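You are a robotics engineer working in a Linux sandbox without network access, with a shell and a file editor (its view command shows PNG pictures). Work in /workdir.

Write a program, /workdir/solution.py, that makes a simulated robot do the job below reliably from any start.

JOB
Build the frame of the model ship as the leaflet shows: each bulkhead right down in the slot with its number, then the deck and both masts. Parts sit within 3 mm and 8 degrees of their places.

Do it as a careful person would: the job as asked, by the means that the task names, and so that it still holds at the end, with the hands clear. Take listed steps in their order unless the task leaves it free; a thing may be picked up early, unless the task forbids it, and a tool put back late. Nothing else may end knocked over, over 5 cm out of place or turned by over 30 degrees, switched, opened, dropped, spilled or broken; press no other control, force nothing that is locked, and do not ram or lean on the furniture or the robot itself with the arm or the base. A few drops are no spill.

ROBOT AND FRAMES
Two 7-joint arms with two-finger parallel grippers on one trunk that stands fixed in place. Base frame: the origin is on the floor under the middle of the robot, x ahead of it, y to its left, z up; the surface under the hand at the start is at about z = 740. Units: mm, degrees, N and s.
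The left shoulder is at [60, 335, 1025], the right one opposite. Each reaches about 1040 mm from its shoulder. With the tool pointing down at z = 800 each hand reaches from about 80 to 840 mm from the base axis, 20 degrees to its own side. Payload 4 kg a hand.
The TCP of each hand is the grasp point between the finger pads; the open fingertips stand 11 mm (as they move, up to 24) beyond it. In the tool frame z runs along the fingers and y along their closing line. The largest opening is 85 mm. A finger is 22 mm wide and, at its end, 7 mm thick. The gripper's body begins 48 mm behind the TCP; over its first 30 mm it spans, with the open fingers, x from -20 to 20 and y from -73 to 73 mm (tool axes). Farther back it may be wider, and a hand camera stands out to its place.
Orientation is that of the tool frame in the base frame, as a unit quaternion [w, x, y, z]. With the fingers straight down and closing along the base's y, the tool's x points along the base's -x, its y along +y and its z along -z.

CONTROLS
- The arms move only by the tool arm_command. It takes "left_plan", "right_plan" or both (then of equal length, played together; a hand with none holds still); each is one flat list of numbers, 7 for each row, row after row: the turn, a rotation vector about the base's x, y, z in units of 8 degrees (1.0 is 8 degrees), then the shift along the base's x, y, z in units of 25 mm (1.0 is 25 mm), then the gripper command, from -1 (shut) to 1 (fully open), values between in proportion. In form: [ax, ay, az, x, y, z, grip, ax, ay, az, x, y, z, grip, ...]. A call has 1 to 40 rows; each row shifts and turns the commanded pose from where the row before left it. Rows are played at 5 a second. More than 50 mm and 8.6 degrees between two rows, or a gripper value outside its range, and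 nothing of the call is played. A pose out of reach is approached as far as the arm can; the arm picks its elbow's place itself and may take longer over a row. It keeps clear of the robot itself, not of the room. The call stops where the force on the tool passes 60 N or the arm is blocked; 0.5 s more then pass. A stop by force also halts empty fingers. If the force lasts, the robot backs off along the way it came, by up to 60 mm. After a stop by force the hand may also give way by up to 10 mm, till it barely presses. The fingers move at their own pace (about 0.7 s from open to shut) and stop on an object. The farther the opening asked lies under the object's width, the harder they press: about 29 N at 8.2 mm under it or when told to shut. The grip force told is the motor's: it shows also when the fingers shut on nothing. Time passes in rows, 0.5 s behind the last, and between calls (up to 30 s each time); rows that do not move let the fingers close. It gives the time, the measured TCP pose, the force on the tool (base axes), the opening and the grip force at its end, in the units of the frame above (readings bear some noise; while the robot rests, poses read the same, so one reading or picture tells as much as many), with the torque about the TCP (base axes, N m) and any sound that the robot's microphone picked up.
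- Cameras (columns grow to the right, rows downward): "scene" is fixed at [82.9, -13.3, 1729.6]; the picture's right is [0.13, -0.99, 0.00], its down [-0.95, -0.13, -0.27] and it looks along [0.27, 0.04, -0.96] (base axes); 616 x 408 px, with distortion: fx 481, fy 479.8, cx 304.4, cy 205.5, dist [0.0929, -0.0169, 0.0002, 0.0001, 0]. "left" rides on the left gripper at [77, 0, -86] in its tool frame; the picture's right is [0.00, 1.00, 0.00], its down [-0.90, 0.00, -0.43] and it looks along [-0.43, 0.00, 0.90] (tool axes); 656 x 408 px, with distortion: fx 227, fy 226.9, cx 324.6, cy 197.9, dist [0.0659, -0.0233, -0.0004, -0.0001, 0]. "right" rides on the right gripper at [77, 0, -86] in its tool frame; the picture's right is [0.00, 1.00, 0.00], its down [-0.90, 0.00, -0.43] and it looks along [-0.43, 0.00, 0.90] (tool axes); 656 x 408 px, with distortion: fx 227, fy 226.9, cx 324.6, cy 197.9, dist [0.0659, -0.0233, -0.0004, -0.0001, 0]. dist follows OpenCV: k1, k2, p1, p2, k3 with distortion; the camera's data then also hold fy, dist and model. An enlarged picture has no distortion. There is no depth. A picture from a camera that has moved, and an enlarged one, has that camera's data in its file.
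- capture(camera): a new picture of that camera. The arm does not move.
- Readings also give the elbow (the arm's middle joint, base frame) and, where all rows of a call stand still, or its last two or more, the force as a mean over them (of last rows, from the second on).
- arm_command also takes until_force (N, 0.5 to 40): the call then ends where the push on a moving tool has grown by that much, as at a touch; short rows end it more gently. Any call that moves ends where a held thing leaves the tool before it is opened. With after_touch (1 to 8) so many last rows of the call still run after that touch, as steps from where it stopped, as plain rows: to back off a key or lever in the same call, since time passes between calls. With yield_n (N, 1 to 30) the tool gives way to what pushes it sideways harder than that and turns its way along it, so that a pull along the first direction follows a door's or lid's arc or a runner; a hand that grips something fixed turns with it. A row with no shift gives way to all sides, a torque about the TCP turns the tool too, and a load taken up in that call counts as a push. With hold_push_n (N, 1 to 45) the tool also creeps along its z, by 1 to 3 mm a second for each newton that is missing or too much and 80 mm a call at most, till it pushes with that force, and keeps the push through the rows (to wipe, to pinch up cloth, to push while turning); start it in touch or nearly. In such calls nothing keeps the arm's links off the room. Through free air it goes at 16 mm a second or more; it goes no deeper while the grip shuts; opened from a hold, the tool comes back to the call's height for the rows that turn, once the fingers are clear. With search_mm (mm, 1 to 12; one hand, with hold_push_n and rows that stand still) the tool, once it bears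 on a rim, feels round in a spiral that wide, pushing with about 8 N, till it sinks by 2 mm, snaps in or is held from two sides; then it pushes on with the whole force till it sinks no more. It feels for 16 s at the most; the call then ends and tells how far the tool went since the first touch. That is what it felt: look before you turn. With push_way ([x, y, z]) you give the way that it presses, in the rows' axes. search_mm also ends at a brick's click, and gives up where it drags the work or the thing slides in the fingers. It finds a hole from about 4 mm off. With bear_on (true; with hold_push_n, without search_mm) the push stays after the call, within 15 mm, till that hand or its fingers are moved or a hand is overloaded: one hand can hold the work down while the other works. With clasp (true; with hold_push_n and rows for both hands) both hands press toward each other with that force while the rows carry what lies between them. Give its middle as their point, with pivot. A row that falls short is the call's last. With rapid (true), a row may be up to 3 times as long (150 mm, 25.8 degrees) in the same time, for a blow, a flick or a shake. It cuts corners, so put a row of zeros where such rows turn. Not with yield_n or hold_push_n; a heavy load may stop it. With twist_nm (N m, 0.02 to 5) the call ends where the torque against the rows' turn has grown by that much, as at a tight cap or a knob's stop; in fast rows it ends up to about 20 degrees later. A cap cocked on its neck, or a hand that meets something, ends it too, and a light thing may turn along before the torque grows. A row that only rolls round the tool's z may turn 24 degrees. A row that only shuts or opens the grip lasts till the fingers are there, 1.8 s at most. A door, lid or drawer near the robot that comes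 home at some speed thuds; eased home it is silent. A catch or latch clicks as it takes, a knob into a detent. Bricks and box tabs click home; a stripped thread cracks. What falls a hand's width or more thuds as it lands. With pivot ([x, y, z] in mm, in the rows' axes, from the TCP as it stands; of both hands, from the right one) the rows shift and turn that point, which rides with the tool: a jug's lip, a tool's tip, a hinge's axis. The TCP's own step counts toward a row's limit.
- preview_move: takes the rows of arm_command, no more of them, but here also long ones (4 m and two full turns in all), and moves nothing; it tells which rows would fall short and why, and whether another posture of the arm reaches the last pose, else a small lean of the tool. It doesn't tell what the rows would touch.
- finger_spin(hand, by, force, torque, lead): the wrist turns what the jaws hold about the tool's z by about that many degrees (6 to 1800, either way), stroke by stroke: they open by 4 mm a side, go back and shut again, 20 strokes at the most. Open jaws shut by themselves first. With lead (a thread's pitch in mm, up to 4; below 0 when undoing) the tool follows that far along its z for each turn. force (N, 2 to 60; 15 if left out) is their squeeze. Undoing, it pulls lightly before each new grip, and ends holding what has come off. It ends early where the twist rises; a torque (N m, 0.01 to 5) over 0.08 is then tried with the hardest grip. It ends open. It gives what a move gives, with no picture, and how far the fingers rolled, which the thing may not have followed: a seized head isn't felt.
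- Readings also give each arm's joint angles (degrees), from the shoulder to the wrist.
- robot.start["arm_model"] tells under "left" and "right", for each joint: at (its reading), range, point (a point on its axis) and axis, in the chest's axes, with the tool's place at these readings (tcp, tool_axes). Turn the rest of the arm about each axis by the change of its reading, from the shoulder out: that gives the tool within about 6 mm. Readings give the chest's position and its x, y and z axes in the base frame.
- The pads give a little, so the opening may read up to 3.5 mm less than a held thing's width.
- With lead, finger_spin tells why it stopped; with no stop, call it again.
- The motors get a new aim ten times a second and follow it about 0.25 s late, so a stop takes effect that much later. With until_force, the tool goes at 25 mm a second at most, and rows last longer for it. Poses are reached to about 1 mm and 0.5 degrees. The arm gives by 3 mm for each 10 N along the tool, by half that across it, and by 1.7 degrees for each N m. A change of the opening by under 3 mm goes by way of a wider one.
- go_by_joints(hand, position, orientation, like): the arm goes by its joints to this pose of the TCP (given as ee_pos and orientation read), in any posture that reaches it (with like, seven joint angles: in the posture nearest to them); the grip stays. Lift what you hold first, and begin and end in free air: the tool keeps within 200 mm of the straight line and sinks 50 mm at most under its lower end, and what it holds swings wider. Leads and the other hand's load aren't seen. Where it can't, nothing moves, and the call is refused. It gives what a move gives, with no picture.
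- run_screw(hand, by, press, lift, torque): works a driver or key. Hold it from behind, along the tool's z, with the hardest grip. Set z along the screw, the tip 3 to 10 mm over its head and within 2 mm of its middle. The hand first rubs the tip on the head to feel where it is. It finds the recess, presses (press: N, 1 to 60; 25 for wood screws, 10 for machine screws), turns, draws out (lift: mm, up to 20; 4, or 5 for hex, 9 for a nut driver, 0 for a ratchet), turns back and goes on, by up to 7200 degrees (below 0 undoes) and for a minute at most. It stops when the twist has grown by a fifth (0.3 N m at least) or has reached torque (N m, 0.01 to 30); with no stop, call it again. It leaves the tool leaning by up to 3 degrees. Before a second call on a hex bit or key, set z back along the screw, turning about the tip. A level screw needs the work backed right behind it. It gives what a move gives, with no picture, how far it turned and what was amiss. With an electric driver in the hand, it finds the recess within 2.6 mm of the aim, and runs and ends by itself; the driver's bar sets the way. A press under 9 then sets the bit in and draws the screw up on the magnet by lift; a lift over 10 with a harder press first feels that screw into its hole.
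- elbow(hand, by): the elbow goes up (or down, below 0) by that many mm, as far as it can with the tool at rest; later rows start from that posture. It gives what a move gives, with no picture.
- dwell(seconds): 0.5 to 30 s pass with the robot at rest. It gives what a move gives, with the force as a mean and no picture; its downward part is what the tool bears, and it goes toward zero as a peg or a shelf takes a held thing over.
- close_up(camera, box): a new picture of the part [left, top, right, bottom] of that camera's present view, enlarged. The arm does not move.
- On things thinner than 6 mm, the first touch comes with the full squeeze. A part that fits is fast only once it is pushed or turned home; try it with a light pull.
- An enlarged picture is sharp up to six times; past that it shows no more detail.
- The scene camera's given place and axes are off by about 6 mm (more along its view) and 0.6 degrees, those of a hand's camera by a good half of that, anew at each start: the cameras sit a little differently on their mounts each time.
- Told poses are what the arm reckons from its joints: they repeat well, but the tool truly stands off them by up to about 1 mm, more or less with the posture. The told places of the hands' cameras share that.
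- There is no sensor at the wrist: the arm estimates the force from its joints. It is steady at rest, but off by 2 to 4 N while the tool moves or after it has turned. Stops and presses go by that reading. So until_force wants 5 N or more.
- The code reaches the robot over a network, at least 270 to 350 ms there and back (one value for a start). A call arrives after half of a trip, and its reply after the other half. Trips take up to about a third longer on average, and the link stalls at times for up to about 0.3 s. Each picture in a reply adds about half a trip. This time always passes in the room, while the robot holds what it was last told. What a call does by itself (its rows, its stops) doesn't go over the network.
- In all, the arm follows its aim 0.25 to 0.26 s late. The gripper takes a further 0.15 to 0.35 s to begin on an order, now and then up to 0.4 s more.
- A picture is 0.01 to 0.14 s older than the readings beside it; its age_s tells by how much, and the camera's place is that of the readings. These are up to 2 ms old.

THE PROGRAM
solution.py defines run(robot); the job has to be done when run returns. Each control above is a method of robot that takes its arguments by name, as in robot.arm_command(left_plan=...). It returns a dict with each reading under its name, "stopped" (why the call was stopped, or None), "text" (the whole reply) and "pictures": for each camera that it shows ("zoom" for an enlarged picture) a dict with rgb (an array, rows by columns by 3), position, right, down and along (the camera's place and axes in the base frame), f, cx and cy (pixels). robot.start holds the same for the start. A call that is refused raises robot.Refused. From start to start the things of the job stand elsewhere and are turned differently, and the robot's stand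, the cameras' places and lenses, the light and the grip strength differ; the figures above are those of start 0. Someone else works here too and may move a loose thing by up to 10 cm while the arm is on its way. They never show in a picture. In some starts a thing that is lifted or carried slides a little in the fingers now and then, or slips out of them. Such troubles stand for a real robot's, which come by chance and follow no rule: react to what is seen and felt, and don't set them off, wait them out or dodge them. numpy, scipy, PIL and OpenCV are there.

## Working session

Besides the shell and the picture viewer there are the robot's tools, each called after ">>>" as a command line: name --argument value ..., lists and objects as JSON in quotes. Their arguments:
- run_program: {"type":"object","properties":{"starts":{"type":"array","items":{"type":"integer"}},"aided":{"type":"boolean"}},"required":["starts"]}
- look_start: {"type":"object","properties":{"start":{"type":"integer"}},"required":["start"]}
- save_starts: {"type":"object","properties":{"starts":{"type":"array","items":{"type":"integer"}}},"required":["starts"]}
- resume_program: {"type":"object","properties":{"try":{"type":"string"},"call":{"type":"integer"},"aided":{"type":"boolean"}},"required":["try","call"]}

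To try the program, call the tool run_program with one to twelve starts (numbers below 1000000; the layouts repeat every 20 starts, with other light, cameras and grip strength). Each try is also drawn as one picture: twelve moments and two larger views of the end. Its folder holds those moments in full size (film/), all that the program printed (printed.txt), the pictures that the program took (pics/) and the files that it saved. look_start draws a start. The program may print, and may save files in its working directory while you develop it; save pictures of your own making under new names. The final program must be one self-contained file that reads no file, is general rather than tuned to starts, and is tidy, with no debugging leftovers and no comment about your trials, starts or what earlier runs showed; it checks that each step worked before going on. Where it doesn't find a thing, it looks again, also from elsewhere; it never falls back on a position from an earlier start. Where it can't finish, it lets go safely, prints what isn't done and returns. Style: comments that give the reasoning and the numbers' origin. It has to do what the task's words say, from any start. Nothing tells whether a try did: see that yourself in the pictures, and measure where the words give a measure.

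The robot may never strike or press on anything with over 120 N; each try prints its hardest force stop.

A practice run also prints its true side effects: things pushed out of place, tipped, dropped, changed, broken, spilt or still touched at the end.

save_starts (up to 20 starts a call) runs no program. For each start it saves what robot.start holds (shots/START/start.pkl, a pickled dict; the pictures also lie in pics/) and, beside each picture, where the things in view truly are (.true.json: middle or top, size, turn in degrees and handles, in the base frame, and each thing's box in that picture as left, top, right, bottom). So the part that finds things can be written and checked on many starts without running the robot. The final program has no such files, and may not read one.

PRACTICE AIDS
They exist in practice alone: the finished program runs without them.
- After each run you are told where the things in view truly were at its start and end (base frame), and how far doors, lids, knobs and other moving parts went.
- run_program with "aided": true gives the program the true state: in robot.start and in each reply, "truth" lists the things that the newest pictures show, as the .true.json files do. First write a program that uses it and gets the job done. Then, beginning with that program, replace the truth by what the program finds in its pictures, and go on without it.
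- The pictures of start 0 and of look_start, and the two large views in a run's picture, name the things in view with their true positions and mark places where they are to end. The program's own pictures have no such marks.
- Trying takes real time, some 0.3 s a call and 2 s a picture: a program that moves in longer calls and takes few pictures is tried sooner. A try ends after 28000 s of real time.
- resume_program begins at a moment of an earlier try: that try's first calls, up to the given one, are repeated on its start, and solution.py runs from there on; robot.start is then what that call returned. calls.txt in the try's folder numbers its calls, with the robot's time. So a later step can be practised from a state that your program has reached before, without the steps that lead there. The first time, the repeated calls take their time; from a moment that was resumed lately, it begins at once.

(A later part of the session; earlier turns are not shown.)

```bash
cd /workdir; cat w/src/3_see.py w/src/4_hand.py
```

```text
# ---------------------------------------------------------------------------------------------
# Seeing
# ---------------------------------------------------------------------------------------------

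DIRECTIONS = 12  # edge directions told apart in a search, 15 degrees each
RANDOM = np.random.default_rng(0)


def sample(image, u, v):
    return cv2.remap(image, np.float32(u), np.float32(v), cv2.INTER_LINEAR)


def camera_pose(picture):
    return pose(picture["position"], turn_of(np.array([picture[key] for key in ("right", "down", "along")]).T))


class Mount:
    """How a camera truly sits, relative to its told place."""

    def __init__(self):
        self.T = np.eye(4)


class View:
    """An enlarged (so undistorted) picture, its camera's pose and its colour gradients."""

    def __init__(self, picture, mount, hands):
        self.T = self.told = camera_pose(picture)
        self.mount, self.hands, self.f = mount, hands, picture["f"]
        self.K = np.array([[self.f, 0, picture["cx"]], [0, self.f, picture["cy"]], [0, 0, 1]])
        self.rgb = np.asarray(picture["rgb"])
        self.height, self.width = self.rgb.shape[:2]
        # Relative to the brightness around it, an edge is as strong in shade as in light; the 25
        # keeps grain in the darkest parts from counting.
        level = cv2.GaussianBlur(np.float32(self.rgb), (0, 0), 1) + 25
        around = cv2.GaussianBlur(level, (0, 0), 6)
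        du, dv = (cv2.Sobel(level, cv2.CV_32F, *order) / 8 / around for order in ((1, 0), (0, 1)))
        self.tensor = np.dstack([(du * du).sum(2), (du * dv).sum(2), (dv * dv).sum(2)])
        self.mat = cv2.erode(np.uint8(level[..., 1] > 1.16 * level[..., 0]), np.ones((5, 5), np.uint8))
        self.ignored, self.maps = self.mat.copy(), {}

    @property
    def camera(self):
        return self.T @ self.mount.T

    def project(self, points):
        image = apply(inv(self.camera), points) @ self.K.T
        depth = np.maximum(image[..., 2], 1e-3)
        return image[..., :2] / depth[..., None], depth

    def within(self, u, v, margin=3):
        return (u > margin) & (v > margin) & (u < self.width - 1 - margin) & (v < self.height - 1 - margin)

    def rays(self, pixels):
        """Rays of depth 1 through these pixels, in the base's axes."""
        return np.c_[pixels, np.ones(len(pixels))] @ inv(self.K).T @ self.camera[:3, :3].T

    def depth_map(self, things):
        """Depth of the nearest of these things or of the hands, for every fourth pixel."""
        v, u = np.mgrid[0:self.height:4, 0:self.width:4] + 1.5
        rays = self.rays(np.c_[u.ravel(), v.ravel()])
        return first_hit([*things, *self.hands], self.camera[:3, 3], rays).reshape(u.shape)

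    def ignore(self, things, printed):
        """Leaves out of searches the edges of these things, and all that is on the printed ones."""
        covered = cv2.resize(np.uint8(np.isfinite(self.depth_map(printed))), (self.width, self.height))
        self.ignored |= cv2.dilate(covered, np.ones((9, 9), np.uint8))
        for thing in things:
            outline = Outline(thing, self, things, 1)
            along = outline.across[:, ::-1] * (1, -1) * 1.5 / outline.pixel[:, None]
            lines = np.stack([outline.pixels - along, outline.pixels + along], 1)
            cv2.polylines(self.ignored, list(np.int32(lines + 0.5)), False, 1, 4)
        self.maps = {}

    def edge_maps(self, shrink):
        """Per direction, how near each cell of shrink x shrink pixels is to an edge (at most 1)."""
        if shrink not in self.maps:
            uu, uv, vv = np.moveaxis(self.tensor, 2, 0)
            across = np.arctan2(2 * uv, uu - vv) / 2
            slope = np.sqrt(np.hypot(uu - vv, 2 * uv))
            v, u = np.indices(slope.shape)
            ridge = np.ones(slope.shape, bool)
            for s in (1, -1):
                ridge &= slope >= sample(slope, u + s * np.cos(across), v + s * np.sin(across))
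            strength = trust(slope) * ridge * (1 - self.ignored)
            small = lambda image: cv2.resize(np.float32(image), None, fx=1 / shrink, fy=1 / shrink,
                                             interpolation=cv2.INTER_AREA)
            bare = cv2.erode(small(self.mat), np.ones((3, 3), np.uint8))
            maps = []
            for k in range(DIRECTIONS):
                off = np.cos(across - k * np.pi / DIRECTIONS)
                lines = small(strength * np.exp(-(off / 0.35) ** 2)) * shrink
                # A blur of 1 cell leaves 0.4 of a line's height. Clutter matches everything,
                # so the wider mean is taken off; no edge of a piece lies on the bare mat.
                near = np.minimum(cv2.GaussianBlur(lines, (0, 0), 1) / 0.4, 1)
                maps.append(near - 0.5 * cv2.GaussianBlur(near, (0, 0), 4) - 0.3 * bare)
            self.maps[shrink] = np.array(maps)
        return self.maps[shrink]


def trust(slope):
    """0 for grain and wood figure, 1 for a clear edge (a step of some 10 % in brightness)."""
    return np.clip((slope - 0.012) / 0.04, 0, 1)


class Outline:
    """The visible edge points of a thing in a view, with the picture's edges beside each."""

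    def __init__(self, thing, view, others, reach):
        camera = view.camera
        eye = camera[:3, 3]
        points = apply(thing.T, thing.points)
        pixels, depth = view.project(points)
        weight = thing.showing(apply(inv(thing.T), eye)) * view.within(*pixels.T)
        keep = np.flatnonzero(weight)
        rays = points[keep] - eye
        keep = keep[first_hit({thing, *others, *view.hands}, eye, rays) > 1 - 0.7 / norm(rays, axis=1)]
        points, self.pixels, depth = points[keep], pixels[keep], depth[keep]
        # Each point is matched only across its edge: along the normal of the plane through the
        # edge and the eye. Distances are in mm along that normal.
        rays = points - eye
        normal = np.cross(rays / norm(rays, axis=1)[:, None], thing.tangents[keep] @ thing.T[:3, :3].T)
        seen_length = norm(normal, axis=1) + 1e-9
        normal /= seen_length[:, None]
        self.weight = weight[keep] * thing.lengths[keep] * seen_length
        own, seen = normal @ thing.T[:3, :3], normal @ camera[:3, :3]
        self.by_thing = np.c_[own, np.radians(np.cross(thing.points[keep], own))]
        self.by_camera = -np.c_[seen, np.radians(np.cross(apply(inv(camera), points), seen))]
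        flat = norm(seen[:, :2], axis=1)
        self.across, self.pixel = seen[:, :2] / flat[:, None], flat * depth / view.f
        self.thing, self.view = thing, view
        self.offsets = self.strengths = np.zeros((0, 1))
        if len(keep):
            self.find_edges(reach)

    def find_edges(self, reach):
        count = int(np.clip(reach / np.median(self.pixel), 3, 60)) + 1
        steps = np.arange(-count, count + 1)
        (u, v), (a, b) = self.pixels.T[..., None], self.across.T[..., None]
        uu, uv, vv = np.moveaxis(sample(self.view.tensor, u + a * steps, v + b * steps), 2, 0)
        power = np.maximum(uu * a * a + 2 * uv * a * b + vv * b * b, 0)
        slope = np.sqrt(power)
        before, here, after = slope[:, :-2], slope[:, 1:-1], slope[:, 2:]
        # An edge counts if it runs within about 25 degrees of the model's.
        parallel = np.clip((power / (uu + vv + 1e-9) - 0.75) / 0.15, 0, 1)[:, 1:-1]
        self.strengths = trust(here) * parallel * ((here > before) & (here >= after))
        fraction = np.clip((after - before) / (2 * (2 * here - before - after) + 1e-9), -0.5, 0.5)
        self.offsets = (steps[1:-1] + fraction) * self.pixel[:, None]

    def support(self, moved, tolerance):
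        """How much each picture edge speaks for its point, once that has moved by so much."""
        tolerance = np.maximum(tolerance, 0.8 * self.pixel)[:, None]
        return self.strengths * np.exp(-0.5 * ((self.offsets - np.c_[moved]) / tolerance) ** 2)


def agreement(thing, views, others, tolerance=0.5):
    """The share of a thing's visible edges that the pictures bear out."""
    outlines = [Outline(thing, view, others, 3 * tolerance) for view in views]
    found = sum(o.weight @ np.minimum(2 * o.support(0, tolerance).max(1), 1) for o in outlines)
    return found / (sum(o.weight.sum() for o in outlines) + 20)


def fit(free, views, others, tolerance=2.0):
    """Moves things, views and mounts until the things' edges lie on those of the pictures.

    free tells for each of them how far it is likely to be off (three shifts, three turns, in its
    own axes). Each point is drawn to all edges near it, and the circle narrows step by step.
    """
    # The told pose of a hand is good to about 1 mm; its turn repeats much better than that.
    free = {**{view: (0.5, 0.5, 0.5, 0.1, 0.1, 0.1) for view in views}, **free}
    columns = {item: slice(6 * i, 6 * i + 6) for i, item in enumerate(free)}
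    for view in views:
        view.T = view.told
    origin = {item: item.T for item in free}
    prior = 1 / np.concatenate(list(free.values())) ** 2.0
    total = np.zeros(len(prior))
    for circle_mm in np.geomspace(tolerance, 0.3, 5):
        outlines = [Outline(thing, view, others, 3 * circle_mm)
                    for thing in free if isinstance(thing, Thing) for view in views]
        slopes = [np.zeros((len(o.weight), len(prior))) for o in outlines]
        for o, J in zip(outlines, slopes):
            J[:, columns[o.thing]] = o.by_thing
            for item in {o.view, o.view.mount} & set(free):
                J[:, columns[item]] = o.by_camera
        step = np.zeros(len(prior))
        for _ in range(6):
            A, b = np.diag(prior), -prior * total
            for o, J in zip(outlines, slopes):
                support = o.support(J @ step, circle_mm)
                votes = support.sum(1) + 1e-9
                # Errors along an edge go together: 10 mm of it count as one reading of 0.3 mm.
                weight = o.weight / 10 * votes / (votes + 0.2) / np.maximum(0.3, 0.7 * o.pixel) ** 2
                A += J.T @ (J * weight[:, None])
                b += J.T @ (weight * (support * o.offsets).sum(1) / votes)
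            step = np.linalg.solve(A, b)
        total += step
        for item, column in columns.items():
            item.T = origin[item] @ pose(*total[column].reshape(2, 3))


def scores(thing, poses, view, hidden_beyond, tolerance):
    """How many mm of edge speak for each of many poses, less those that speak against it."""
    pick = np.random.default_rng(0).permutation(len(thing.points))[:300]
    seen = np.float32(inv(view.camera) @ poses)
    shrink = int(np.clip(round(tolerance * view.f / abs(np.median(seen[:, 2, 3]))), 1, 16))
    maps = view.edge_maps(shrink)
    points, tangents = np.float32(thing.points[pick].T), np.float32(thing.tangents[pick].T)
    lengths = np.float32(thing.lengths[pick] * len(thing.points) / len(pick) / view.f)
    result = []
    for batch in np.array_split(seen, len(seen) // 200 + 1):
        M = np.float32(view.K) @ batch[:, :3]
        u, v, depth = np.moveaxis(M[..., :3] @ points + M[..., 3:], 1, 0)
        du, dv, dz = np.moveaxis(M[..., :3] @ tangents, 1, 0)
        depth = np.maximum(depth, 1)
        u, v = u / depth, v / depth
        du, dv = du - u * dz, dv - v * dz
        inside = view.within(u, v, shrink + 3)
        u, v = np.int32(u * inside + 0.5), np.int32(v * inside + 0.5)
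        direction = np.int32(np.arctan2(dv, du) * (DIRECTIONS / np.pi) + DIRECTIONS + 0.5) % DIRECTIONS
        weight = thing.showing(inv(batch)[:, :3, 3], pick) * lengths * np.sqrt(du * du + dv * dv)
        weight *= inside & (depth < hidden_beyond[v // 4, u // 4])
        result.append((weight * (maps[direction, v // shrink, u // shrink] - 0.1)).sum(1))
    return np.concatenate(result)


def scatter(thing, poses, spread, count):
    """Random poses within +-spread (three shifts, three turns about its middle) of given ones."""
    poses = np.reshape(poses, (-1, 1, 4, 4))
    steps = RANDOM.uniform(-1, 1, (len(poses), count, 6)) * spread
    return poses @ pose(steps[..., :3] + thing.middle, steps[..., 3:]) @ pose(-thing.middle)


def search(thing, guesses, freedom, views, others, tolerance):
    """Sets the thing to the pose that matches best. The most promising guesses each climb to their
    own best pose (along the axes marked in freedom) while the match is made ever stricter."""
    others = [other for other in others if other is not thing]
    depths = [view.depth_map(others) + 3 for view in views]

    def rate(poses, strictness):
        return sum(scores(thing, poses.reshape(-1, 4, 4), view, depth, strictness)
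                   for view, depth in zip(views, depths)).reshape(poses.shape[:-2])

    guesses = np.reshape(guesses, (-1, 4, 4))
    rating = rate(guesses, tolerance)
    unit = np.repeat([1, np.degrees(1.5 / thing.radius)], 3) * (np.array(freedom) > 0)
    climbers = int(np.clip(len(guesses) / 100, 20, 600))
    for strictness, count in zip(np.geomspace(tolerance, 0.7, 8), np.geomspace(climbers, 5, 8)):
        guesses = guesses[np.argsort(-rating)[:int(count)]]
        brood = np.concatenate([guesses[:, None], scatter(thing, guesses, unit * strictness, 24)], 1)
        rating = rate(brood, strictness)
        guesses, rating = brood[np.arange(len(brood)), rating.argmax(1)], rating.max(1)
    thing.T = guesses[rating.argmax()]
    return rating.max()


# ---------------------------------------------------------------------------------------------
# The hands
# ---------------------------------------------------------------------------------------------

TOUCH = 8  # N; safely above the 2 to 4 N by which the force reading errs in motion
POSTURE = (-25, 22, -50, 88, 17, 78, 155)  # joint angles: elbow up and out, the wrist free to turn
UPPER_ARM, FOREARM, WRIST = 421, 314, 310  # from joint to joint and on to the TCP, by the arm model
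SPAN = (260, 705)  # shoulder to wrist: the elbow allows 243 to 735, and lifting takes some of that


class Setback(Exception):
    """A step did not work out; the piece in question is taken up afresh."""


class Hand:
    def __init__(self, robot, name, readings):
        self.robot, self.name, self.readings = robot, name, readings
        self.side = 1 if name == "left" else -1
        self.shoulder = np.array([60, self.side * 335, 1025])
        self.other, self.divide = None, 0  # divide: the y at which the other hand's side begins
        self.aim, self.opening = self.T, self.width
        self.piece = self.grip = None
        self.lens = robot.start["pictures"][name]
        self.camera, self.mount = inv(self.T) @ camera_pose(self.lens), Mount()

    @property
    def T(self):
        w, x, y, z = self.readings[self.name + "_orientation"]
        turn = np.degrees(Rotation.from_quat([x, y, z, w]).as_rotvec())
        return pose(self.readings[self.name + "_ee_pos"], turn)

    @property
    def width(self):
        return self.readings[self.name + "_grip_width"]

    @property
    def touching(self):
        return norm(self.readings[self.name + "_wrist_force"]) > TOUCH

    def upright(self, x, y, z, heading=0):
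        return at(x, y, z) @ turned(z=self.side * heading) @ DOWN

    def heading(self, tool):
        """The tool's turn about the vertical. From the working posture the wrist can turn nearly
        all the way round in the sense counted here, but only some 25 degrees against it."""
        quat = Rotation.from_matrix((tool @ DOWN)[..., :3, :3]).as_quat()
        return (self.side * np.degrees(2 * np.arctan2(quat[..., 2], quat[..., 3])) + 35) % 360 - 35

    def strain(self, tools):
        """How awkward tool poses are: leaning, far round, or on the other hand's side. It is
        infinite where elbow or wrist would come near their stops, or the arm near the other."""
        lean, heading = np.degrees(np.arccos(np.clip(-tools[..., 2, 2], -1, 1))), self.heading(tools)
        wrist = tools[..., :3, 3] - WRIST * tools[..., :3, 2]
        across = np.maximum(self.side * (self.divide - wrist[..., 1]), 0)
        x, y, z = np.moveaxis(wrist - self.shoulder, -1, 0)
        span, bearing = np.sqrt(x * x + y * y + z * z), np.arctan2(y, x)
        # The forearm's direction with the elbow up, by the law of cosines.
        dip = np.arccos(np.clip((FOREARM ** 2 + span ** 2 - UPPER_ARM ** 2) / (2 * FOREARM * span), -1, 1))
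        slope = np.arcsin(z / span) - dip
        forearm = np.stack([np.cos(slope) * np.cos(bearing), np.cos(slope) * np.sin(bearing), np.sin(slope)], -1)
        bent = (forearm * tools[..., :3, 2]).sum(-1) < np.cos(np.radians(105))
        able = (span > SPAN[0]) & (span < SPAN[1]) & (x > 80) & ~bent & (across < 230)
        able &= (lean < 65) & (heading > -20) & (heading < 310)
        return np.where(able, lean + abs(heading) / 8 + across / 5, np.inf)

    def within_reach(self, tool):
        """The pose moved level, toward the shoulder or away, as far as is needed to reach it."""
        arm = apply(tool, (0, 0, -WRIST)) - self.shoulder
        wanted = np.clip(norm(arm[:2]), SPAN[0] - 30, np.sqrt(SPAN[1] ** 2 - arm[2] ** 2))
        return at(*arm[:2] * (wanted / norm(arm[:2]) - 1)) @ tool

    def is_wound_up(self):
        """Whether the arm has strayed from the working posture, as it may after leaning far."""
        return abs(np.subtract(self.readings[self.name + "_joint angles"], POSTURE))[:6].max() > 50

    def unwind(self):
        """Takes up the working posture, high enough for any swing on the way."""
        self.move(at(z=max(0, 1120 - self.T[2, 3])) @ self.aim)
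        self.readings.update(self.robot.go_by_joints(
            hand=self.name, position=[420, self.side * 260, 1120], orientation=[0, 0, 1, 0], like=list(POSTURE)))
        self.aim = self.T

    def rows(self, poses, step, swing):
        """Straight lines through these poses, in rows of at most step mm and swing degrees."""
        rows, last = [], self.aim
        for tool in poses:
            turn, shift = turn_of(tool @ inv(last)), tool[:3, 3] - last[:3, 3]
            count = int(max(norm(shift) / step, norm(turn) / swing)) + 1
            rows += [[*(turn / count / 8), *(shift / count / 25), min(self.opening / 42.5 - 1, 1)]] * count
            last = tool
        return np.array(rows)

    def can_follow(self, poses):
        plan = {self.name + "_plan": self.rows(poses, 200, 45).ravel().tolist()}
        return "fall short" not in self.robot.preview_move(**plan)["text"]

    def move(self, *poses, step=45, opening=None, **feel):
        """Goes through these poses. Tells whether it got to the last one."""
        if opening is not None:
            self.opening = opening
        rows = self.rows(poses, step, 8.3)
        for first in range(0, len(rows), 40):
            plan = {self.name + "_plan": rows[first:first + 40].ravel().tolist()}
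            self.readings.update(self.robot.arm_command(**plan, **feel))
            if self.readings["stopped"]:
                break
        # Rows add to the commanded pose, which isn't told. In free air the reading stands within
        # 1 mm of it and only nudges the reckoning. An arm that is merely pushed aside keeps its
        # command; one that was stopped, or ran out of reach, starts anew from where it is.
        miss, stopped = inv(poses[-1]) @ self.T, self.readings["stopped"]
        arrived = not stopped and norm(miss[:3, 3]) < 3 and norm(turn_of(miss)) < 2
        if self.touching and not stopped:
            self.aim = poses[-1]
        else:
            self.aim = poses[-1] @ pose(0.3 * miss[:3, 3], 0.3 * turn_of(miss)) if arrived else self.T
        self.check_hold()
        return arrived

    def check_hold(self):
        if self.piece:
            self.piece.T = self.T @ inv(self.grip.T)
            if self.width < 1:
                self.piece.lose()
                self.piece = None
                raise Setback("it slipped out of the fingers")

    def fingers(self, opening):
        self.move(self.aim, opening=opening)

    def look(self, point, radius):
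        """An enlarged picture of what lies within radius of the point."""
        x, y, depth = apply(inv(self.T @ self.camera), point)
        lens, depth = self.lens, max(depth, 20)
        size = np.array(np.shape(lens["rgb"])[1::-1])
        half = size / 2 * np.clip(radius * lens["f"] / depth / (size[1] / 2), 1 / 6, 1)
        middle = np.array([x, y]) * lens["f"] / depth + (lens["cx"], lens["cy"])
        middle = np.clip(middle, half, size - half)
        reply = self.robot.close_up(camera=self.name, box=[int(v) for v in (*(middle - half), *(middle + half))])
        self.readings.update(reply)
        return View(reply["pictures"]["zoom"], self.mount, [gripper(h.T, h.width) for h in (self, self.other)])
```

```bash
cd /workdir; head -c 29000 w/src/5_job.py
```

```text
# ---------------------------------------------------------------------------------------------
# The job
# ---------------------------------------------------------------------------------------------

TABLE = 740  # rough height of the surface; the pictures then give the true one
SEEN = 0.62  # share of edges borne out: 0.75 to 0.9 for a right pose, about 0.3 for a wrong one
SURE = 0.7   # the same for the best of a search, which may match wood figure or print by chance
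ALLOWED = 3  # mm, and in proportion 8 degrees: the job's tolerance
GOOD = 1.8   # mm; a piece that seems farther off than this is set again
FIRST = operator.itemgetter(0)
CREEP = (1, 1, 0.3, 0.03, 0.03, 0.2)  # the board lies loose on the table and may shift a little


class Builder:
    def __init__(self, robot):
        readings = dict(robot.start)
        self.robot = robot
        self.hands = left, right = [Hand(robot, name, readings) for name in ("left", "right")]
        left.other, right.other = right, left
        self.board, self.leaflet = make_board(), make_leaflet()
        self.table = Thing("table", [box(-900, 900, -900, 900, -99, -BOARD_THICKNESS)], 1000)
        self.bulkheads = [make_bulkhead(n) for n in BULKHEADS]
        self.deck, self.masts = make_deck(), [make_mast(name) for name in MASTS]
        self.pieces = [*self.bulkheads, self.deck, *self.masts]
        self.done = set()

    @property
    def things(self):
        return [thing for thing in (self.board, self.leaflet, *self.pieces) if thing.T is not None]

    @property
    def resting(self):
        return [thing for thing in self.things if thing not in [hand.piece for hand in self.hands]]

    @property
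    def holder(self):
        return next((hand for hand in self.hands if hand.piece), None)

    def nearer_hand(self, point):
        return self.hands[int(point[1] < self.board.T[1, 3])]

    # ----- Moving about -----

    def is_free(self, shape, piece=None):
        """Whether the shape keeps clear of everything but the piece."""
        obstacles = (*self.resting, self.table.placed(self.board.T))
        return not any(shape.overlaps(thing) for thing in obstacles if thing is not piece)

    def relief(self):
        """A function that tells the height of all that stands within some 30 mm of given points."""
        def cells(points):
            return tuple(np.clip(points[:, :2] // 10 + 100, 0, 199).astype(int).T)

        heights = np.full((200, 200), self.board.T[2, 3])
        for thing in self.resting:
            np.maximum.at(heights, cells(thing.cloud), thing.cloud[:, 2])
        heights = cv2.dilate(heights, np.ones((7, 7)))
        return lambda points: heights[cells(points)]

    def safe_height(self, hand, tools, gap):
        """The TCP's height at which hand and load, going through these poses, clear all by gap."""
        relief = self.relief()
        shape = gripper_shape(round(hand.width), 0).points
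        if hand.piece:
            shape = np.vstack([shape, apply(inv(hand.grip.T), hand.piece.points)])
        heights = []
        for a, b in zip(tools, tools[1:]):
            for share in np.linspace(0, 1, 25):
                tool = pose(share * (b - a)[:3, 3]) @ a @ pose(turn=share * turn_of(inv(a) @ b))
                points = apply(tool, shape)
                heights.append(tool[2, 3] + (relief(points) - points[:, 2]).max())
        return max(heights) + gap

    def route(self, hand, goal):
        """Up, across and down. A load gets room enough to slide the length of a pad."""
        across = [hand.aim, goal]
        headings = hand.heading(np.array(across))
        if np.ptp(headings) > 120:  # the short way round might pass the wrist's stop
            across.insert(1, hand.upright(*(hand.aim + goal)[:3, 3] / 2, headings.mean()))
        height = self.safe_height(hand, across, 50 if hand.piece else 20)
        way = [hand.aim] + [at(z=max(0, height - tool[2, 3])) @ tool for tool in across] + [goal]
        return [b for a, b in zip(way, way[1:]) if not np.allclose(a, b, atol=0.01)] or [goal]

    def travel(self, hand, goal, opening=None):
        """Where the arm runs into a joint's stop, it tries again from the working posture."""
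        for fresh in (False, True):
            if fresh:
                hand.unwind()
            if hand.move(*self.route(hand, goal), step=40 if hand.piece else 48, opening=opening):
                return
            if hand.touching or hand.readings["stopped"]:
                break
            if norm(hand.T[:3, 3] - goal[:3, 3]) < 10 and hand.move(goal):
                return
        raise Setback(f"the {hand.name} hand did not get to where it was sent")

    def station(self, hand, tool, opening=None):
        """Takes a hand to about this pose: higher where things stand in the way."""
        tool = hand.within_reach(tool)
        lift = max(0, self.safe_height(hand, [tool, tool], 25) - tool[2, 3])
        self.travel(hand, at(z=lift) @ tool, opening)

    def park(self, hand):
        rest = hand.upright(420, hand.divide + hand.side * 390, TABLE + 240, 20)
        if hand.is_wound_up():
            hand.unwind()
        if norm(rest[:3, 3] - hand.T[:3, 3]) > 10:
            self.travel(hand, rest)

    # ----- Finding things -----

    def fit_with_board(self, free, views, tolerance):
        """Fits the board along with these; whatever rests on it goes where it goes."""
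        before = self.board.T
        fit({self.board: CREEP, **free}, views, self.things, tolerance)
        self.ride_along(before, free)

    def ride_along(self, before, but=()):
        for thing in self.resting:
            if thing in self.pieces and thing not in but:
                thing.T = self.board.T @ inv(before) @ thing.T

    def find_board(self):
        """Searches the whole table from above, from further viewpoints if need be."""
        before = self.board.T
        for hand in self.hands:
            hand.unwind()
        for x, y, z in ((420, 260, 1120), (320, 200, 1200), (480, 330, 1200)):
            for hand in self.hands:
                hand.move(hand.upright(x, hand.side * y, z), opening=0 if hand.piece else 85)
            views = [hand.look((x, 0, TABLE), 1000) for hand in self.hands]
            middle = at(500, 0, TABLE + BOARD_THICKNESS)
            guesses = scatter(self.board, middle, (280, 280, 15, 0, 0, 45), 60000)
            search(self.board, guesses, (1, 1, 1, 0, 0, 1), views, [], 12)
            unsure = {view: (3, 3, 3, 0.4, 0.4, 0.4) for view in views}
            fit({self.board: (5, 5, 5, 0.03, 0.03, 1), **unsure}, views, [], 4)
            # The loose pieces hide some of the board, so less of it is asked for.
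            if agreement(self.board, views, [], 1) > 0.5:
                if before is not None:
                    self.ride_along(before)
                for hand in self.hands:
                    hand.divide = self.board.T[1, 3]
                return self.find_leaflet(views)
        self.board.T = before
        raise Setback("the board with the keel was not found")

    def find_leaflet(self, views):
        """It stands close behind the board, where the hands have to keep clear of it."""
        behind = self.board.T @ at(190, 0, -BOARD_THICKNESS)
        guesses = scatter(self.leaflet, behind, (120, 300, 0, 0, 0, 25), 20000)
        search(self.leaflet, guesses, (1, 1, 0, 0, 0, 1), views, [self.board], 8)
        if agreement(self.leaflet, views, [self.board], 2) < 0.4:
            self.leaflet.T = None

    def board_stands(self, views):
        """Whether the pictures show the board where it was. If not, it is found anew."""
        if agreement(self.board, views, self.things) > 0.5:
            return True
        self.find_board()
        return False

    def calibrate(self):
        """Finds how the cameras sit by seeing the keel from four sides with each of them, and
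        tells from the same round which piece stands where: no two have the same outline."""
        views = []
        for hand in self.hands:
            s = hand.side
            stations = [(at(-60, s * 40, 140) @ turned(y=-30) @ DOWN, (0, s * 50, 50), 90),
                        (hand.upright(30, s * 60, 150), (0, s * 50, 50), 90),
                        (hand.upright(-30, s * 60, 150, 170), (0, s * 50, 50), 90),
                        (hand.upright(-50, s * 130, 160, 90), (0, s * 70, 50), 90),
                        (hand.upright(-40, s * 268, 190, 20), (-70, s * 268, 50), 125),
                        (hand.upright(-120, s * 280, 210, 20), (-120, s * 240, 50), 125)]
            for tool, point, radius in stations:
                self.station(hand, self.board.T @ tool)
                views.append(hand.look(apply(self.board.T, point), radius))
            self.park(hand)
        # The task gives the mounts' errors as some 3 mm and 0.35 degrees.
        free = {hand.mount: (3, 3, 3, 0.4, 0.4, 0.4) for hand in self.hands}
        for tolerance in (6, 3, 1.5):
            fit({self.board: (5, 5, 5, 0.03, 0.03, 1), **free}, views, [], tolerance)
        if agreement(self.board, views, []) < SEEN:
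            raise Setback("the views of the keel do not agree")
        depths = [view.depth_map([self.board]) + 3 for view in views]
        for kind in (self.bulkheads, [self.deck], self.masts):
            stands = self.board.T @ kind[0].stands
            match = [sum(scores(piece, stands, view, depth, 0.7) for view, depth in zip(views, depths))
                     for piece in kind]
            for piece, index in zip(kind, linear_sum_assignment(match, maximize=True)[1]):
                piece.T = stands[index]

    def locate(self, piece, views, doubt, spread):
        """Measures a piece together with the board. Where it isn't about as expected (doubt), it
        is searched for within spread. Tells whether it was made out."""
        expected = piece.T
        self.fit_with_board({piece: doubt}, views, 2)
        first, share = piece.T, agreement(piece, views, self.things)
        if share < 0.75:
            search(piece, scatter(piece, expected, spread, 20000), spread, views, self.things, 2.5)
            self.fit_with_board({piece: doubt}, views, 1)
            if agreement(piece, views, self.things) < max(share, SURE):
                piece.T = first
        if agreement(piece, views, self.things) < SEEN:
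            piece.T = expected
            return False
        if piece in self.masts:
            # A mast's turn about its own axis can't be seen, so its x is laid along the keel's x
            # or, when it is far from upright, downward.
            wanted = self.board.T[:3, 0] if piece.T[2, 2] > 0.9 else np.array([0, 0, -1])
            x, y, _ = wanted @ piece.T[:3, :3]
            piece.T = piece.T @ turned(z=np.degrees(np.arctan2(y, x)))
        return True

    def see_resting(self, piece, views):
        return self.locate(piece, views, (2,) * 6, (10, 10, 10, 8, 8, 8))

    def see_held(self, hand):
        """Measures the piece in the hand. It can only have slid in the plane of the pads."""
        piece = hand.piece
        for margin in (25, 60):
            views = [h.look(piece.centre - (0, 0, 20), min(piece.radius, 95) + margin) for h in (hand.other, hand)]
            hand.check_hold()
            across = abs(hand.grip.T[:3, 1])
            slides = np.r_[across < 0.95, across > 0.3]
            if self.locate(piece, views, np.where(slides, 3, 0.5), np.where(slides, 55, 3)):
                hand.grip.T = inv(piece.T) @ hand.T
                return views
        raise Setback("it could not be made out in the hand")

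    def inspect(self, piece):
        """Two close views of a resting piece: from the side, then from where it will be taken."""
        hand, grip = next(self.ways_to_take(piece), (None, None))
        if hand:
            tool = piece.T @ grip.T
            above = hand.upright(*tool[:3, 3] + (0, 0, 65), hand.heading(tool))
        else:
            hand = self.nearer_hand(piece.centre)
            above = hand.upright(*piece.centre + (0, 0, 100))
        self.park(hand.other)
        views = []
        # Sideways along the fingers' closing line: toward the robot, or else to the hand's side.
        aside = min((above @ at(0, y, -25) for y in (85, -85)), key=lambda T: T[0, 3] - hand.side * T[1, 3] / 2)
        for tool in (aside, above):
            self.station(hand, tool, 60)
            views.append(hand.look(piece.centre, min(piece.radius + 15, 120)))
        seen = self.see_resting(piece, views)
        return self.board_stands(views) and seen

    def look_round(self, spot):
        """Views of a spot from four sides, from high enough to pass over anything of the kit."""
        hand = self.nearer_hand(spot)
        self.park(hand.other)
        s, views = hand.side, []
        for tool in (hand.upright(0, s * 130, 190), at(-70, 0, 190) @ turned(y=-25) @ DOWN,
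                     hand.upright(0, -s * 110, 190), hand.upright(0, 0, 190, 170)):
            self.station(hand, at(*spot) @ tool, 85)
            views.append(hand.look(spot + (0, 0, 20), 135))
        return views

    def resting_guesses(self, piece, middle, half, count):
        """Poses in which the piece may have come to rest in a square: half of them about flat, the
        others turned anyhow; on the ground, or as high up as what stands there."""
        turns = pose(turn=np.degrees(Rotation.from_quat(RANDOM.normal(size=(count, 4))).as_rotvec()))
        spins = pose(turn=RANDOM.uniform(-180, 180, (count // 2, 1)) * (0, 0, 1))
        tilts = pose(turn=RANDOM.normal(size=(count // 2, 3)) * (10, 10, 0))
        turns[:count // 2] = tilts @ spins @ RANDOM.choice(piece.lying, count // 2)
        places = middle + RANDOM.uniform(-half, half, (count, 3)) * (1, 1, 0)
        places[:, 2] += (self.relief()(places) - middle[2]) * RANDOM.uniform(-0.3, 1, count).clip(0)
        places[:, 2] -= (turns[:, 2, :3] @ (piece.points[::10] - piece.middle).T).min(1) + 4
        return pose(places) @ turns @ pose(-piece.middle)

    def pick_out(self, piece, spot, views):
        """Searches the views for the piece: in the slots, and square by square around the spot."""
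        others = self.things
        for view in views:
            view.ignore(others, {self.leaflet} & set(others))
        slots = scatter(piece, self.board.T @ [piece.place, *piece.stands], (8, 8, 20, 20, 20, 5), 4000)
        squares = (self.resting_guesses(piece, spot + (x, y, 0), 50, 60000)
                   for x, y in itertools.product((-100, 0, 100), repeat=2))
        found = []
        for guesses in itertools.chain([slots], squares):
            search(piece, guesses, (1,) * 6, views, others, 5)
            fit({piece: (3,) * 6}, views, others)
            rating = sum(scores(piece, piece.T[None], view, view.depth_map(others) + 3, 0.7) for view in views)
            found.append((rating[0], agreement(piece, views, others), piece.T))
        _, share, piece.T = max(found, key=FIRST)
        return share > SURE

    def hunt(self, piece):
        """Searches around where the piece was last seen, then all over the board and beside it."""
        piece.lose()
        last = np.r_[piece.last_seen[:2], self.board.T[2, 3]]
        spots = apply(self.board.T, list(itertools.product((-160, 20), range(-400, 401, 160), [0])))
        for spot in [last, *sorted(spots, key=lambda spot: norm(spot - last))]:
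            if self.pick_out(piece, spot, self.look_round(spot)) and self.inspect(piece):
                return
            piece.T = None
        raise Setback("it was not found")

    def find(self, piece):
        if piece.T is None or not (self.inspect(piece) or self.inspect(piece)):
            self.hunt(piece)

    # ----- Choosing grips -----

    def offset(self, piece):
        """The piece's pose relative to its place, for the nearest of its equal turns."""
        options = inv(self.board.T @ piece.place) @ piece.T @ piece.twins
        return options[norm(turn_of(options), axis=1).argmin()]

    def misfit(self, piece):
        """How far the piece is off its place, in mm; 8 degrees count as 3 mm."""
        offset = self.offset(piece)
        return max(norm(offset[:3, 3]), norm(apply(offset, piece.middle) - piece.middle),
                   norm(turn_of(offset)) * ALLOWED / 8)

    def seat_for(self, hand, piece, grip):
        """The handiest tool pose that has the piece in its place with this grip, or None."""
        tools = self.board.T @ piece.place @ piece.twins @ grip.T
        strain = hand.strain(tools)
        if grip is hand.grip:  # no turning to and fro between two that are about as good
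            strain += norm(turn_of(inv(hand.aim) @ tools), axis=1) / 20
        for tool in tools[np.argsort(strain)[:np.isfinite(strain).sum()]]:
            # The gripper's boxes are generous; a hold that is a little off is given that benefit.
            if self.is_free(gripper(tool, grip.width, -1.5 if grip is hand.grip else 0), piece):
                return tool
        return None

    def ways_to_pass(self, hand, piece, held, passes):
        """Grips by which the other hand can take the piece over and, with so many more changes of
        hand, set it in; each with the piece's pose for it, in which both hands lean alike."""
        tools = np.array([grip.T for grip in piece.grips])
        both, between = tools[:, :3, 2] + held.T[:3, 2], tools[:, :3, 2] - held.T[:3, 2]
        options = []
        # The tools stand between 55 and 125 degrees apart.
        for i in np.flatnonzero(abs(tools[:, :3, 2] @ held.T[:3, 2]) < 0.58):
            turn = Rotation.align_vectors([(0, 0, -1), (0, hand.side, 0)], [both[i], between[i]])[0]
            place = (430, hand.divide / 2, self.board.T[2, 3] + 150 + piece.radius)
            meeting = pose(place, np.degrees(turn.as_rotvec())) @ pose(-piece.middle)
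            strain = hand.strain(meeting @ held.T) + hand.other.strain(meeting @ tools[i])
            if strain < np.inf:
                options.append((strain / 2 + self.seat_strain(hand.other, piece, piece.grips[i]), i, meeting))
        for _, i, meeting in sorted(options):
            grip = piece.grips[i]
            pairs = [(gripper(a.T, a.width), gripper(b.T @ at(z=-back), b.opening, 2))
                     for back in (0, 15, 30) for a, b in ((held, grip), (grip, held))]
            if not any(a.overlaps(b) for a, b in pairs) and self.leads_home(hand.other, piece, grip, passes):
                yield grip, meeting

    def seat_strain(self, hand, piece, grip):
        return grip.rank + min(hand.strain(self.board.T @ piece.place @ piece.twins @ grip.T).min(), 150)

    def leads_home(self, hand, piece, grip, passes):
        """Whether the piece, held so, can be set in after that many changes of hand."""
        if passes:
            return any(self.ways_to_pass(hand, piece, grip, passes - 1))
        return self.seat_for(hand, piece, grip) is not None

    def ways_to_take(self, piece):
        """Hands and grips for which there is room: fewest changes of hand and least strain first."""
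        @functools.lru_cache(None)
        def has_room(grip):
            tool = piece.T @ grip.T
            return self.is_free(gripper(tool, grip.width), piece) and all(
                self.is_free(gripper(tool @ at(z=-back), grip.opening, 1), piece) for back in (0, 25, 50))

        tools = piece.T @ np.array([grip.T for grip in piece.grips])
        options = [(strain + self.seat_strain(hand, piece, grip), hand, grip) for hand in self.hands
                   for strain, grip in zip(hand.strain(tools), piece.grips) if strain < np.inf]
        options.sort(key=FIRST)
        for passes, most in enumerate((None, 12, 4)):  # planning ahead is slow, so only for the best
            for _, hand, grip in itertools.islice((o for o in options if has_room(o[2])), most):
                if self.leads_home(hand, piece, grip, passes):
                    yield hand, grip

    # ----- Making room -----

    def room_around(self, piece, T):
        """A mark from 0 to 6 for how well the fingers would get at the piece at this pose, once it
        has dropped flat if it can."""
        ups = np.array([s * turn[2, :3] for turn in piece.lying for s in (1, -1)]) @ T[:3, :3].T
        tilt = Rotation.align_vectors([(0, 0, 1)], [ups[ups[:, 2].argmax()]])[0]
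        middle = apply(T, piece.middle)
        flat = pose(middle, np.degrees(tilt.as_rotvec())) @ pose(-middle) @ T
        flat = at(z=self.board.T[2, 3] + 1.5 - apply(flat, piece.points)[:, 2].min()) @ flat
        if self.is_free(piece.placed(flat), piece):
            T = flat
        grip = min(piece.grips, key=lambda grip: grip.rank + 1000 * (T[2] @ grip.T[:, 2]))
        tool = T @ grip.T
        tool = at(z=apply(T, piece.middle)[2] - apply(tool, (0, 0, tip_length(grip.opening)))[2]) @ tool
        trials = ((45, 0), (25, 0), (10, 0), (0, 1), (0, 4), (0, 8))  # mm higher, mm stouter
        free = (self.is_free(gripper(at(z=up) @ tool, grip.opening, margin), piece) for up, margin in trials)
        return sum(itertools.takewhile(bool, free))

    def imagine_push(self, hand, piece, start, bearing):
        """Thinks through a level push with the shut fingers, in steps of 3 mm, for as long as hand
        and piece meet nothing else. Yields the poses of the tool and the piece."""
        if not self.is_free(gripper(start, 0, 1.5)) or hand.strain(start) == np.inf:
            return
        step = apply(turned(z=bearing), (0, 3, 0))
        tool, pushed = start, piece.placed(at(z=2) @ piece.T)
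        for _ in range(36):
            tool = pose(step) @ tool
            touched = gripper(tool, 0).within(pushed.cloud - (0, 0, 3))
            if len(touched):
                # The touched point goes along, and the piece swings round it like a plate whose
                # friction acts at half its radius.
                point = touched.mean(0)
                lever = (point - pushed.centre)[:2]
                swing = np.degrees(cross2(lever, step) / (lever @ lever + piece.radius ** 2 / 4))
                pushed.T = pose(point + step, (0, 0, swing)) @ pose(-point) @ pushed.T
            if not (self.is_free(gripper(tool, 0, 1), piece) and self.is_free(pushed, piece)):
                return
            if len(touched):
                yield tool, pushed.T

    def rate_pushes(self, hand, piece, trials):
        """Yields a mark for each push (the fingertips' pose and a bearing) that moves the piece,
        with the best place to end it. Beyond room for the fingers, it counts that the piece gets
        away from where it is, onto open ground, and not within 30 mm of the board's rim."""
        relief = self.relief()

        def mark(T):
            points = apply(T, piece.points)
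            outside = abs(apply(inv(self.board.T), points.mean(0)) - self.board.middle) - self.board.half
            crowding = relief(points).mean() - self.board.T[2, 3] + 2 * max(*outside[:2] + 30, 0)
            return self.room_around(piece, T) + (min(norm(points - piece.cloud, axis=1).mean(), 40) - crowding) / 40

        for tips, bearing in trials:
            stops = list(self.imagine_push(hand, piece, tips @ at(z=-tip_length(0)), bearing))[:1:-4]
            if stops:
                yield max(((mark(T), tips, bearing, end) for end, T in stops), key=FIRST)

    def plan_pushes(self, hand, piece):
        """Pushes as start and end poses, the best first: random ones, then variations of the best."""
        def at_random():
            for bearing in RANDOM.uniform(0, 360, 20000):
                before = apply(turned(z=bearing), RANDOM.uniform((0, -22, -4), (0, -10, 0)))
                turn = turned(*RANDOM.normal(0, 12, 2)) @ turned(z=bearing + 90 * RANDOM.integers(4)) @ DOWN
                yield pose(RANDOM.choice(piece.cloud) + before) @ turn, bearing

        pushes = list(itertools.islice(self.rate_pushes(hand, piece, at_random()), 80))
        for _ in range(3):
            varied = [(tips @ pose(RANDOM.normal(0, (3, 3, 1)), RANDOM.normal(0, 5, 3)), RANDOM.normal(bearing, 8))
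                      for _, tips, bearing, _ in sorted(pushes, key=FIRST)[-6:] * 15]
            pushes += self.rate_pushes(hand, piece, varied)
        return [(tips @ at(z=-tip_length(0)), end) for _, tips, _, end in sorted(pushes, key=FIRST)[:-20:-1]]

    def nudge(self, piece):
        """Pushes a piece that lies too tight for the fingers to where there is more room."""
        hand = self.nearer_hand(piece.centre)
        self.park(hand.other)
        for start, end in self.plan_pushes(hand, piece):
            if hand.can_follow([*self.route(hand, start @ at(z=-40)), start, end]):
                self.travel(hand, start @ at(z=-40), 0)
                hand.move(start, step=5, until_force=TOUCH)
                short = hand.T[2, 3] - start[2, 3]
                if short < 3:
                    hand.move(at(z=max(short, 0)) @ end, step=5, until_force=TOUCH)
                back = (start - end)[:3, 3]
                clear = pose(2 * back / norm(back)) @ hand.aim
                hand.move(clear, clear @ at(z=-50), step=15)
                piece.lose()
                return True
        return False

    # ----- Taking and setting in -----

    def take(self, piece):
        """Takes the piece up. Returns False where the fingers cannot get at it."""
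        for hand, grip in itertools.islice(self.ways_to_take(piece), 12):
            tool = piece.T @ grip.T
            self.park(hand.other)
            if hand.can_follow([*self.route(hand, tool @ at(z=-50)), tool]):
                self.travel(hand, tool @ at(z=-50), grip.opening)
                self.close_on(hand, piece, grip)
                hand.move(at(z=45) @ hand.aim, step=15)
                return True
        return False

    def close_on(self, hand, piece, grip):
        tool = piece.T @ grip.T
        hand.move(tool, step=5, until_force=TOUCH)
        arrived = norm(hand.T[:3, 3] - tool[:3, 3]) < 4
        if arrived:
            hand.fingers(0)
        if not arrived or abs(hand.width - grip.width) > min(3.5, grip.width / 2):
            grip.rank += 20  # so that another one is tried next
            self.let_go(hand, grip)
            raise Setback("the fingers did not get hold of it")
        hand.piece, hand.grip = piece, copy.copy(grip)

    def let_go(self, hand, grip):
        hand.piece = None
        hand.fingers(grip.opening)
        hand.move(hand.aim @ at(z=-50), step=20)

    def hand_over(self, hand):
        """Passes the piece to the other hand, which takes it by a better grip."""
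        piece, taker = hand.piece, hand.other
        for _ in range(3):
            ways = itertools.chain(*(self.ways_to_pass(hand, piece, hand.grip, passes) for passes in (0, 1)))
            grip, meeting = next(ways, (None, None))
            if not grip:
                break
            self.park(taker)
            self.travel(hand, meeting @ hand.grip.T)
            self.travel(taker, meeting @ grip.T @ at(z=-100), grip.opening)
            self.see_held(hand)
            off = inv(meeting) @ piece.T @ piece.twins
            twin = norm(turn_of(off), axis=1).argmin()
            if norm(apply(off[twin], piece.points) - piece.points, axis=1).mean() < 4:
                piece.T = piece.T @ piece.twins[twin]
                taker.move(piece.T @ grip.T @ at(z=-55), step=20)
                self.close_on(taker, piece, grip)
                self.let_go(hand, hand.grip)
                hand.move(hand.aim @ at(z=-50))
                return
        raise Setback("the other hand cannot take it over")

    def watch(self, hand, tool, heights):
        """Brings the other hand to where it sees piece and keel and is in the way of neither."""
        piece, watcher = hand.piece, hand.other
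        swept = [shape for z in heights for shape in (
            gripper(at(z=z) @ tool, hand.grip.opening), piece.placed(at(z=z) @ tool @ inv(hand.grip.T)))]
        for x, y in ((-20, 150), (-110, 150), (-20, 220), (-110, 260)):
            place = at(x, piece.place[1, 3] + watcher.side * y, 150)
            station = self.board.T @ place @ turned(x=-30 * watcher.side) @ DOWN
            if not any(gripper(station @ at(z=20), 10, 20).overlaps(shape) for shape in swept):
                break
        self.station(watcher, station, 10)

    def set_in(self, hand):
        """Carries the held piece over its place, lines it up by sight and lowers it by touch. It is
        only let go once it is seen to be down: a piece left jammed on the rim would fall off.
        Returns False, still holding it, where this grip won't do."""
        piece, placed = hand.piece, False
        hover = piece.entry + 9
        for _ in range(12):
            tool = self.seat_for(hand, piece, hand.grip)
            off = self.offset(piece)
            height, sideways, tilt = off[2, 3], norm(off[:2, 3]), norm(turn_of(off))
            if placed and self.misfit(piece) < ALLOWED:
                self.let_go(hand
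```

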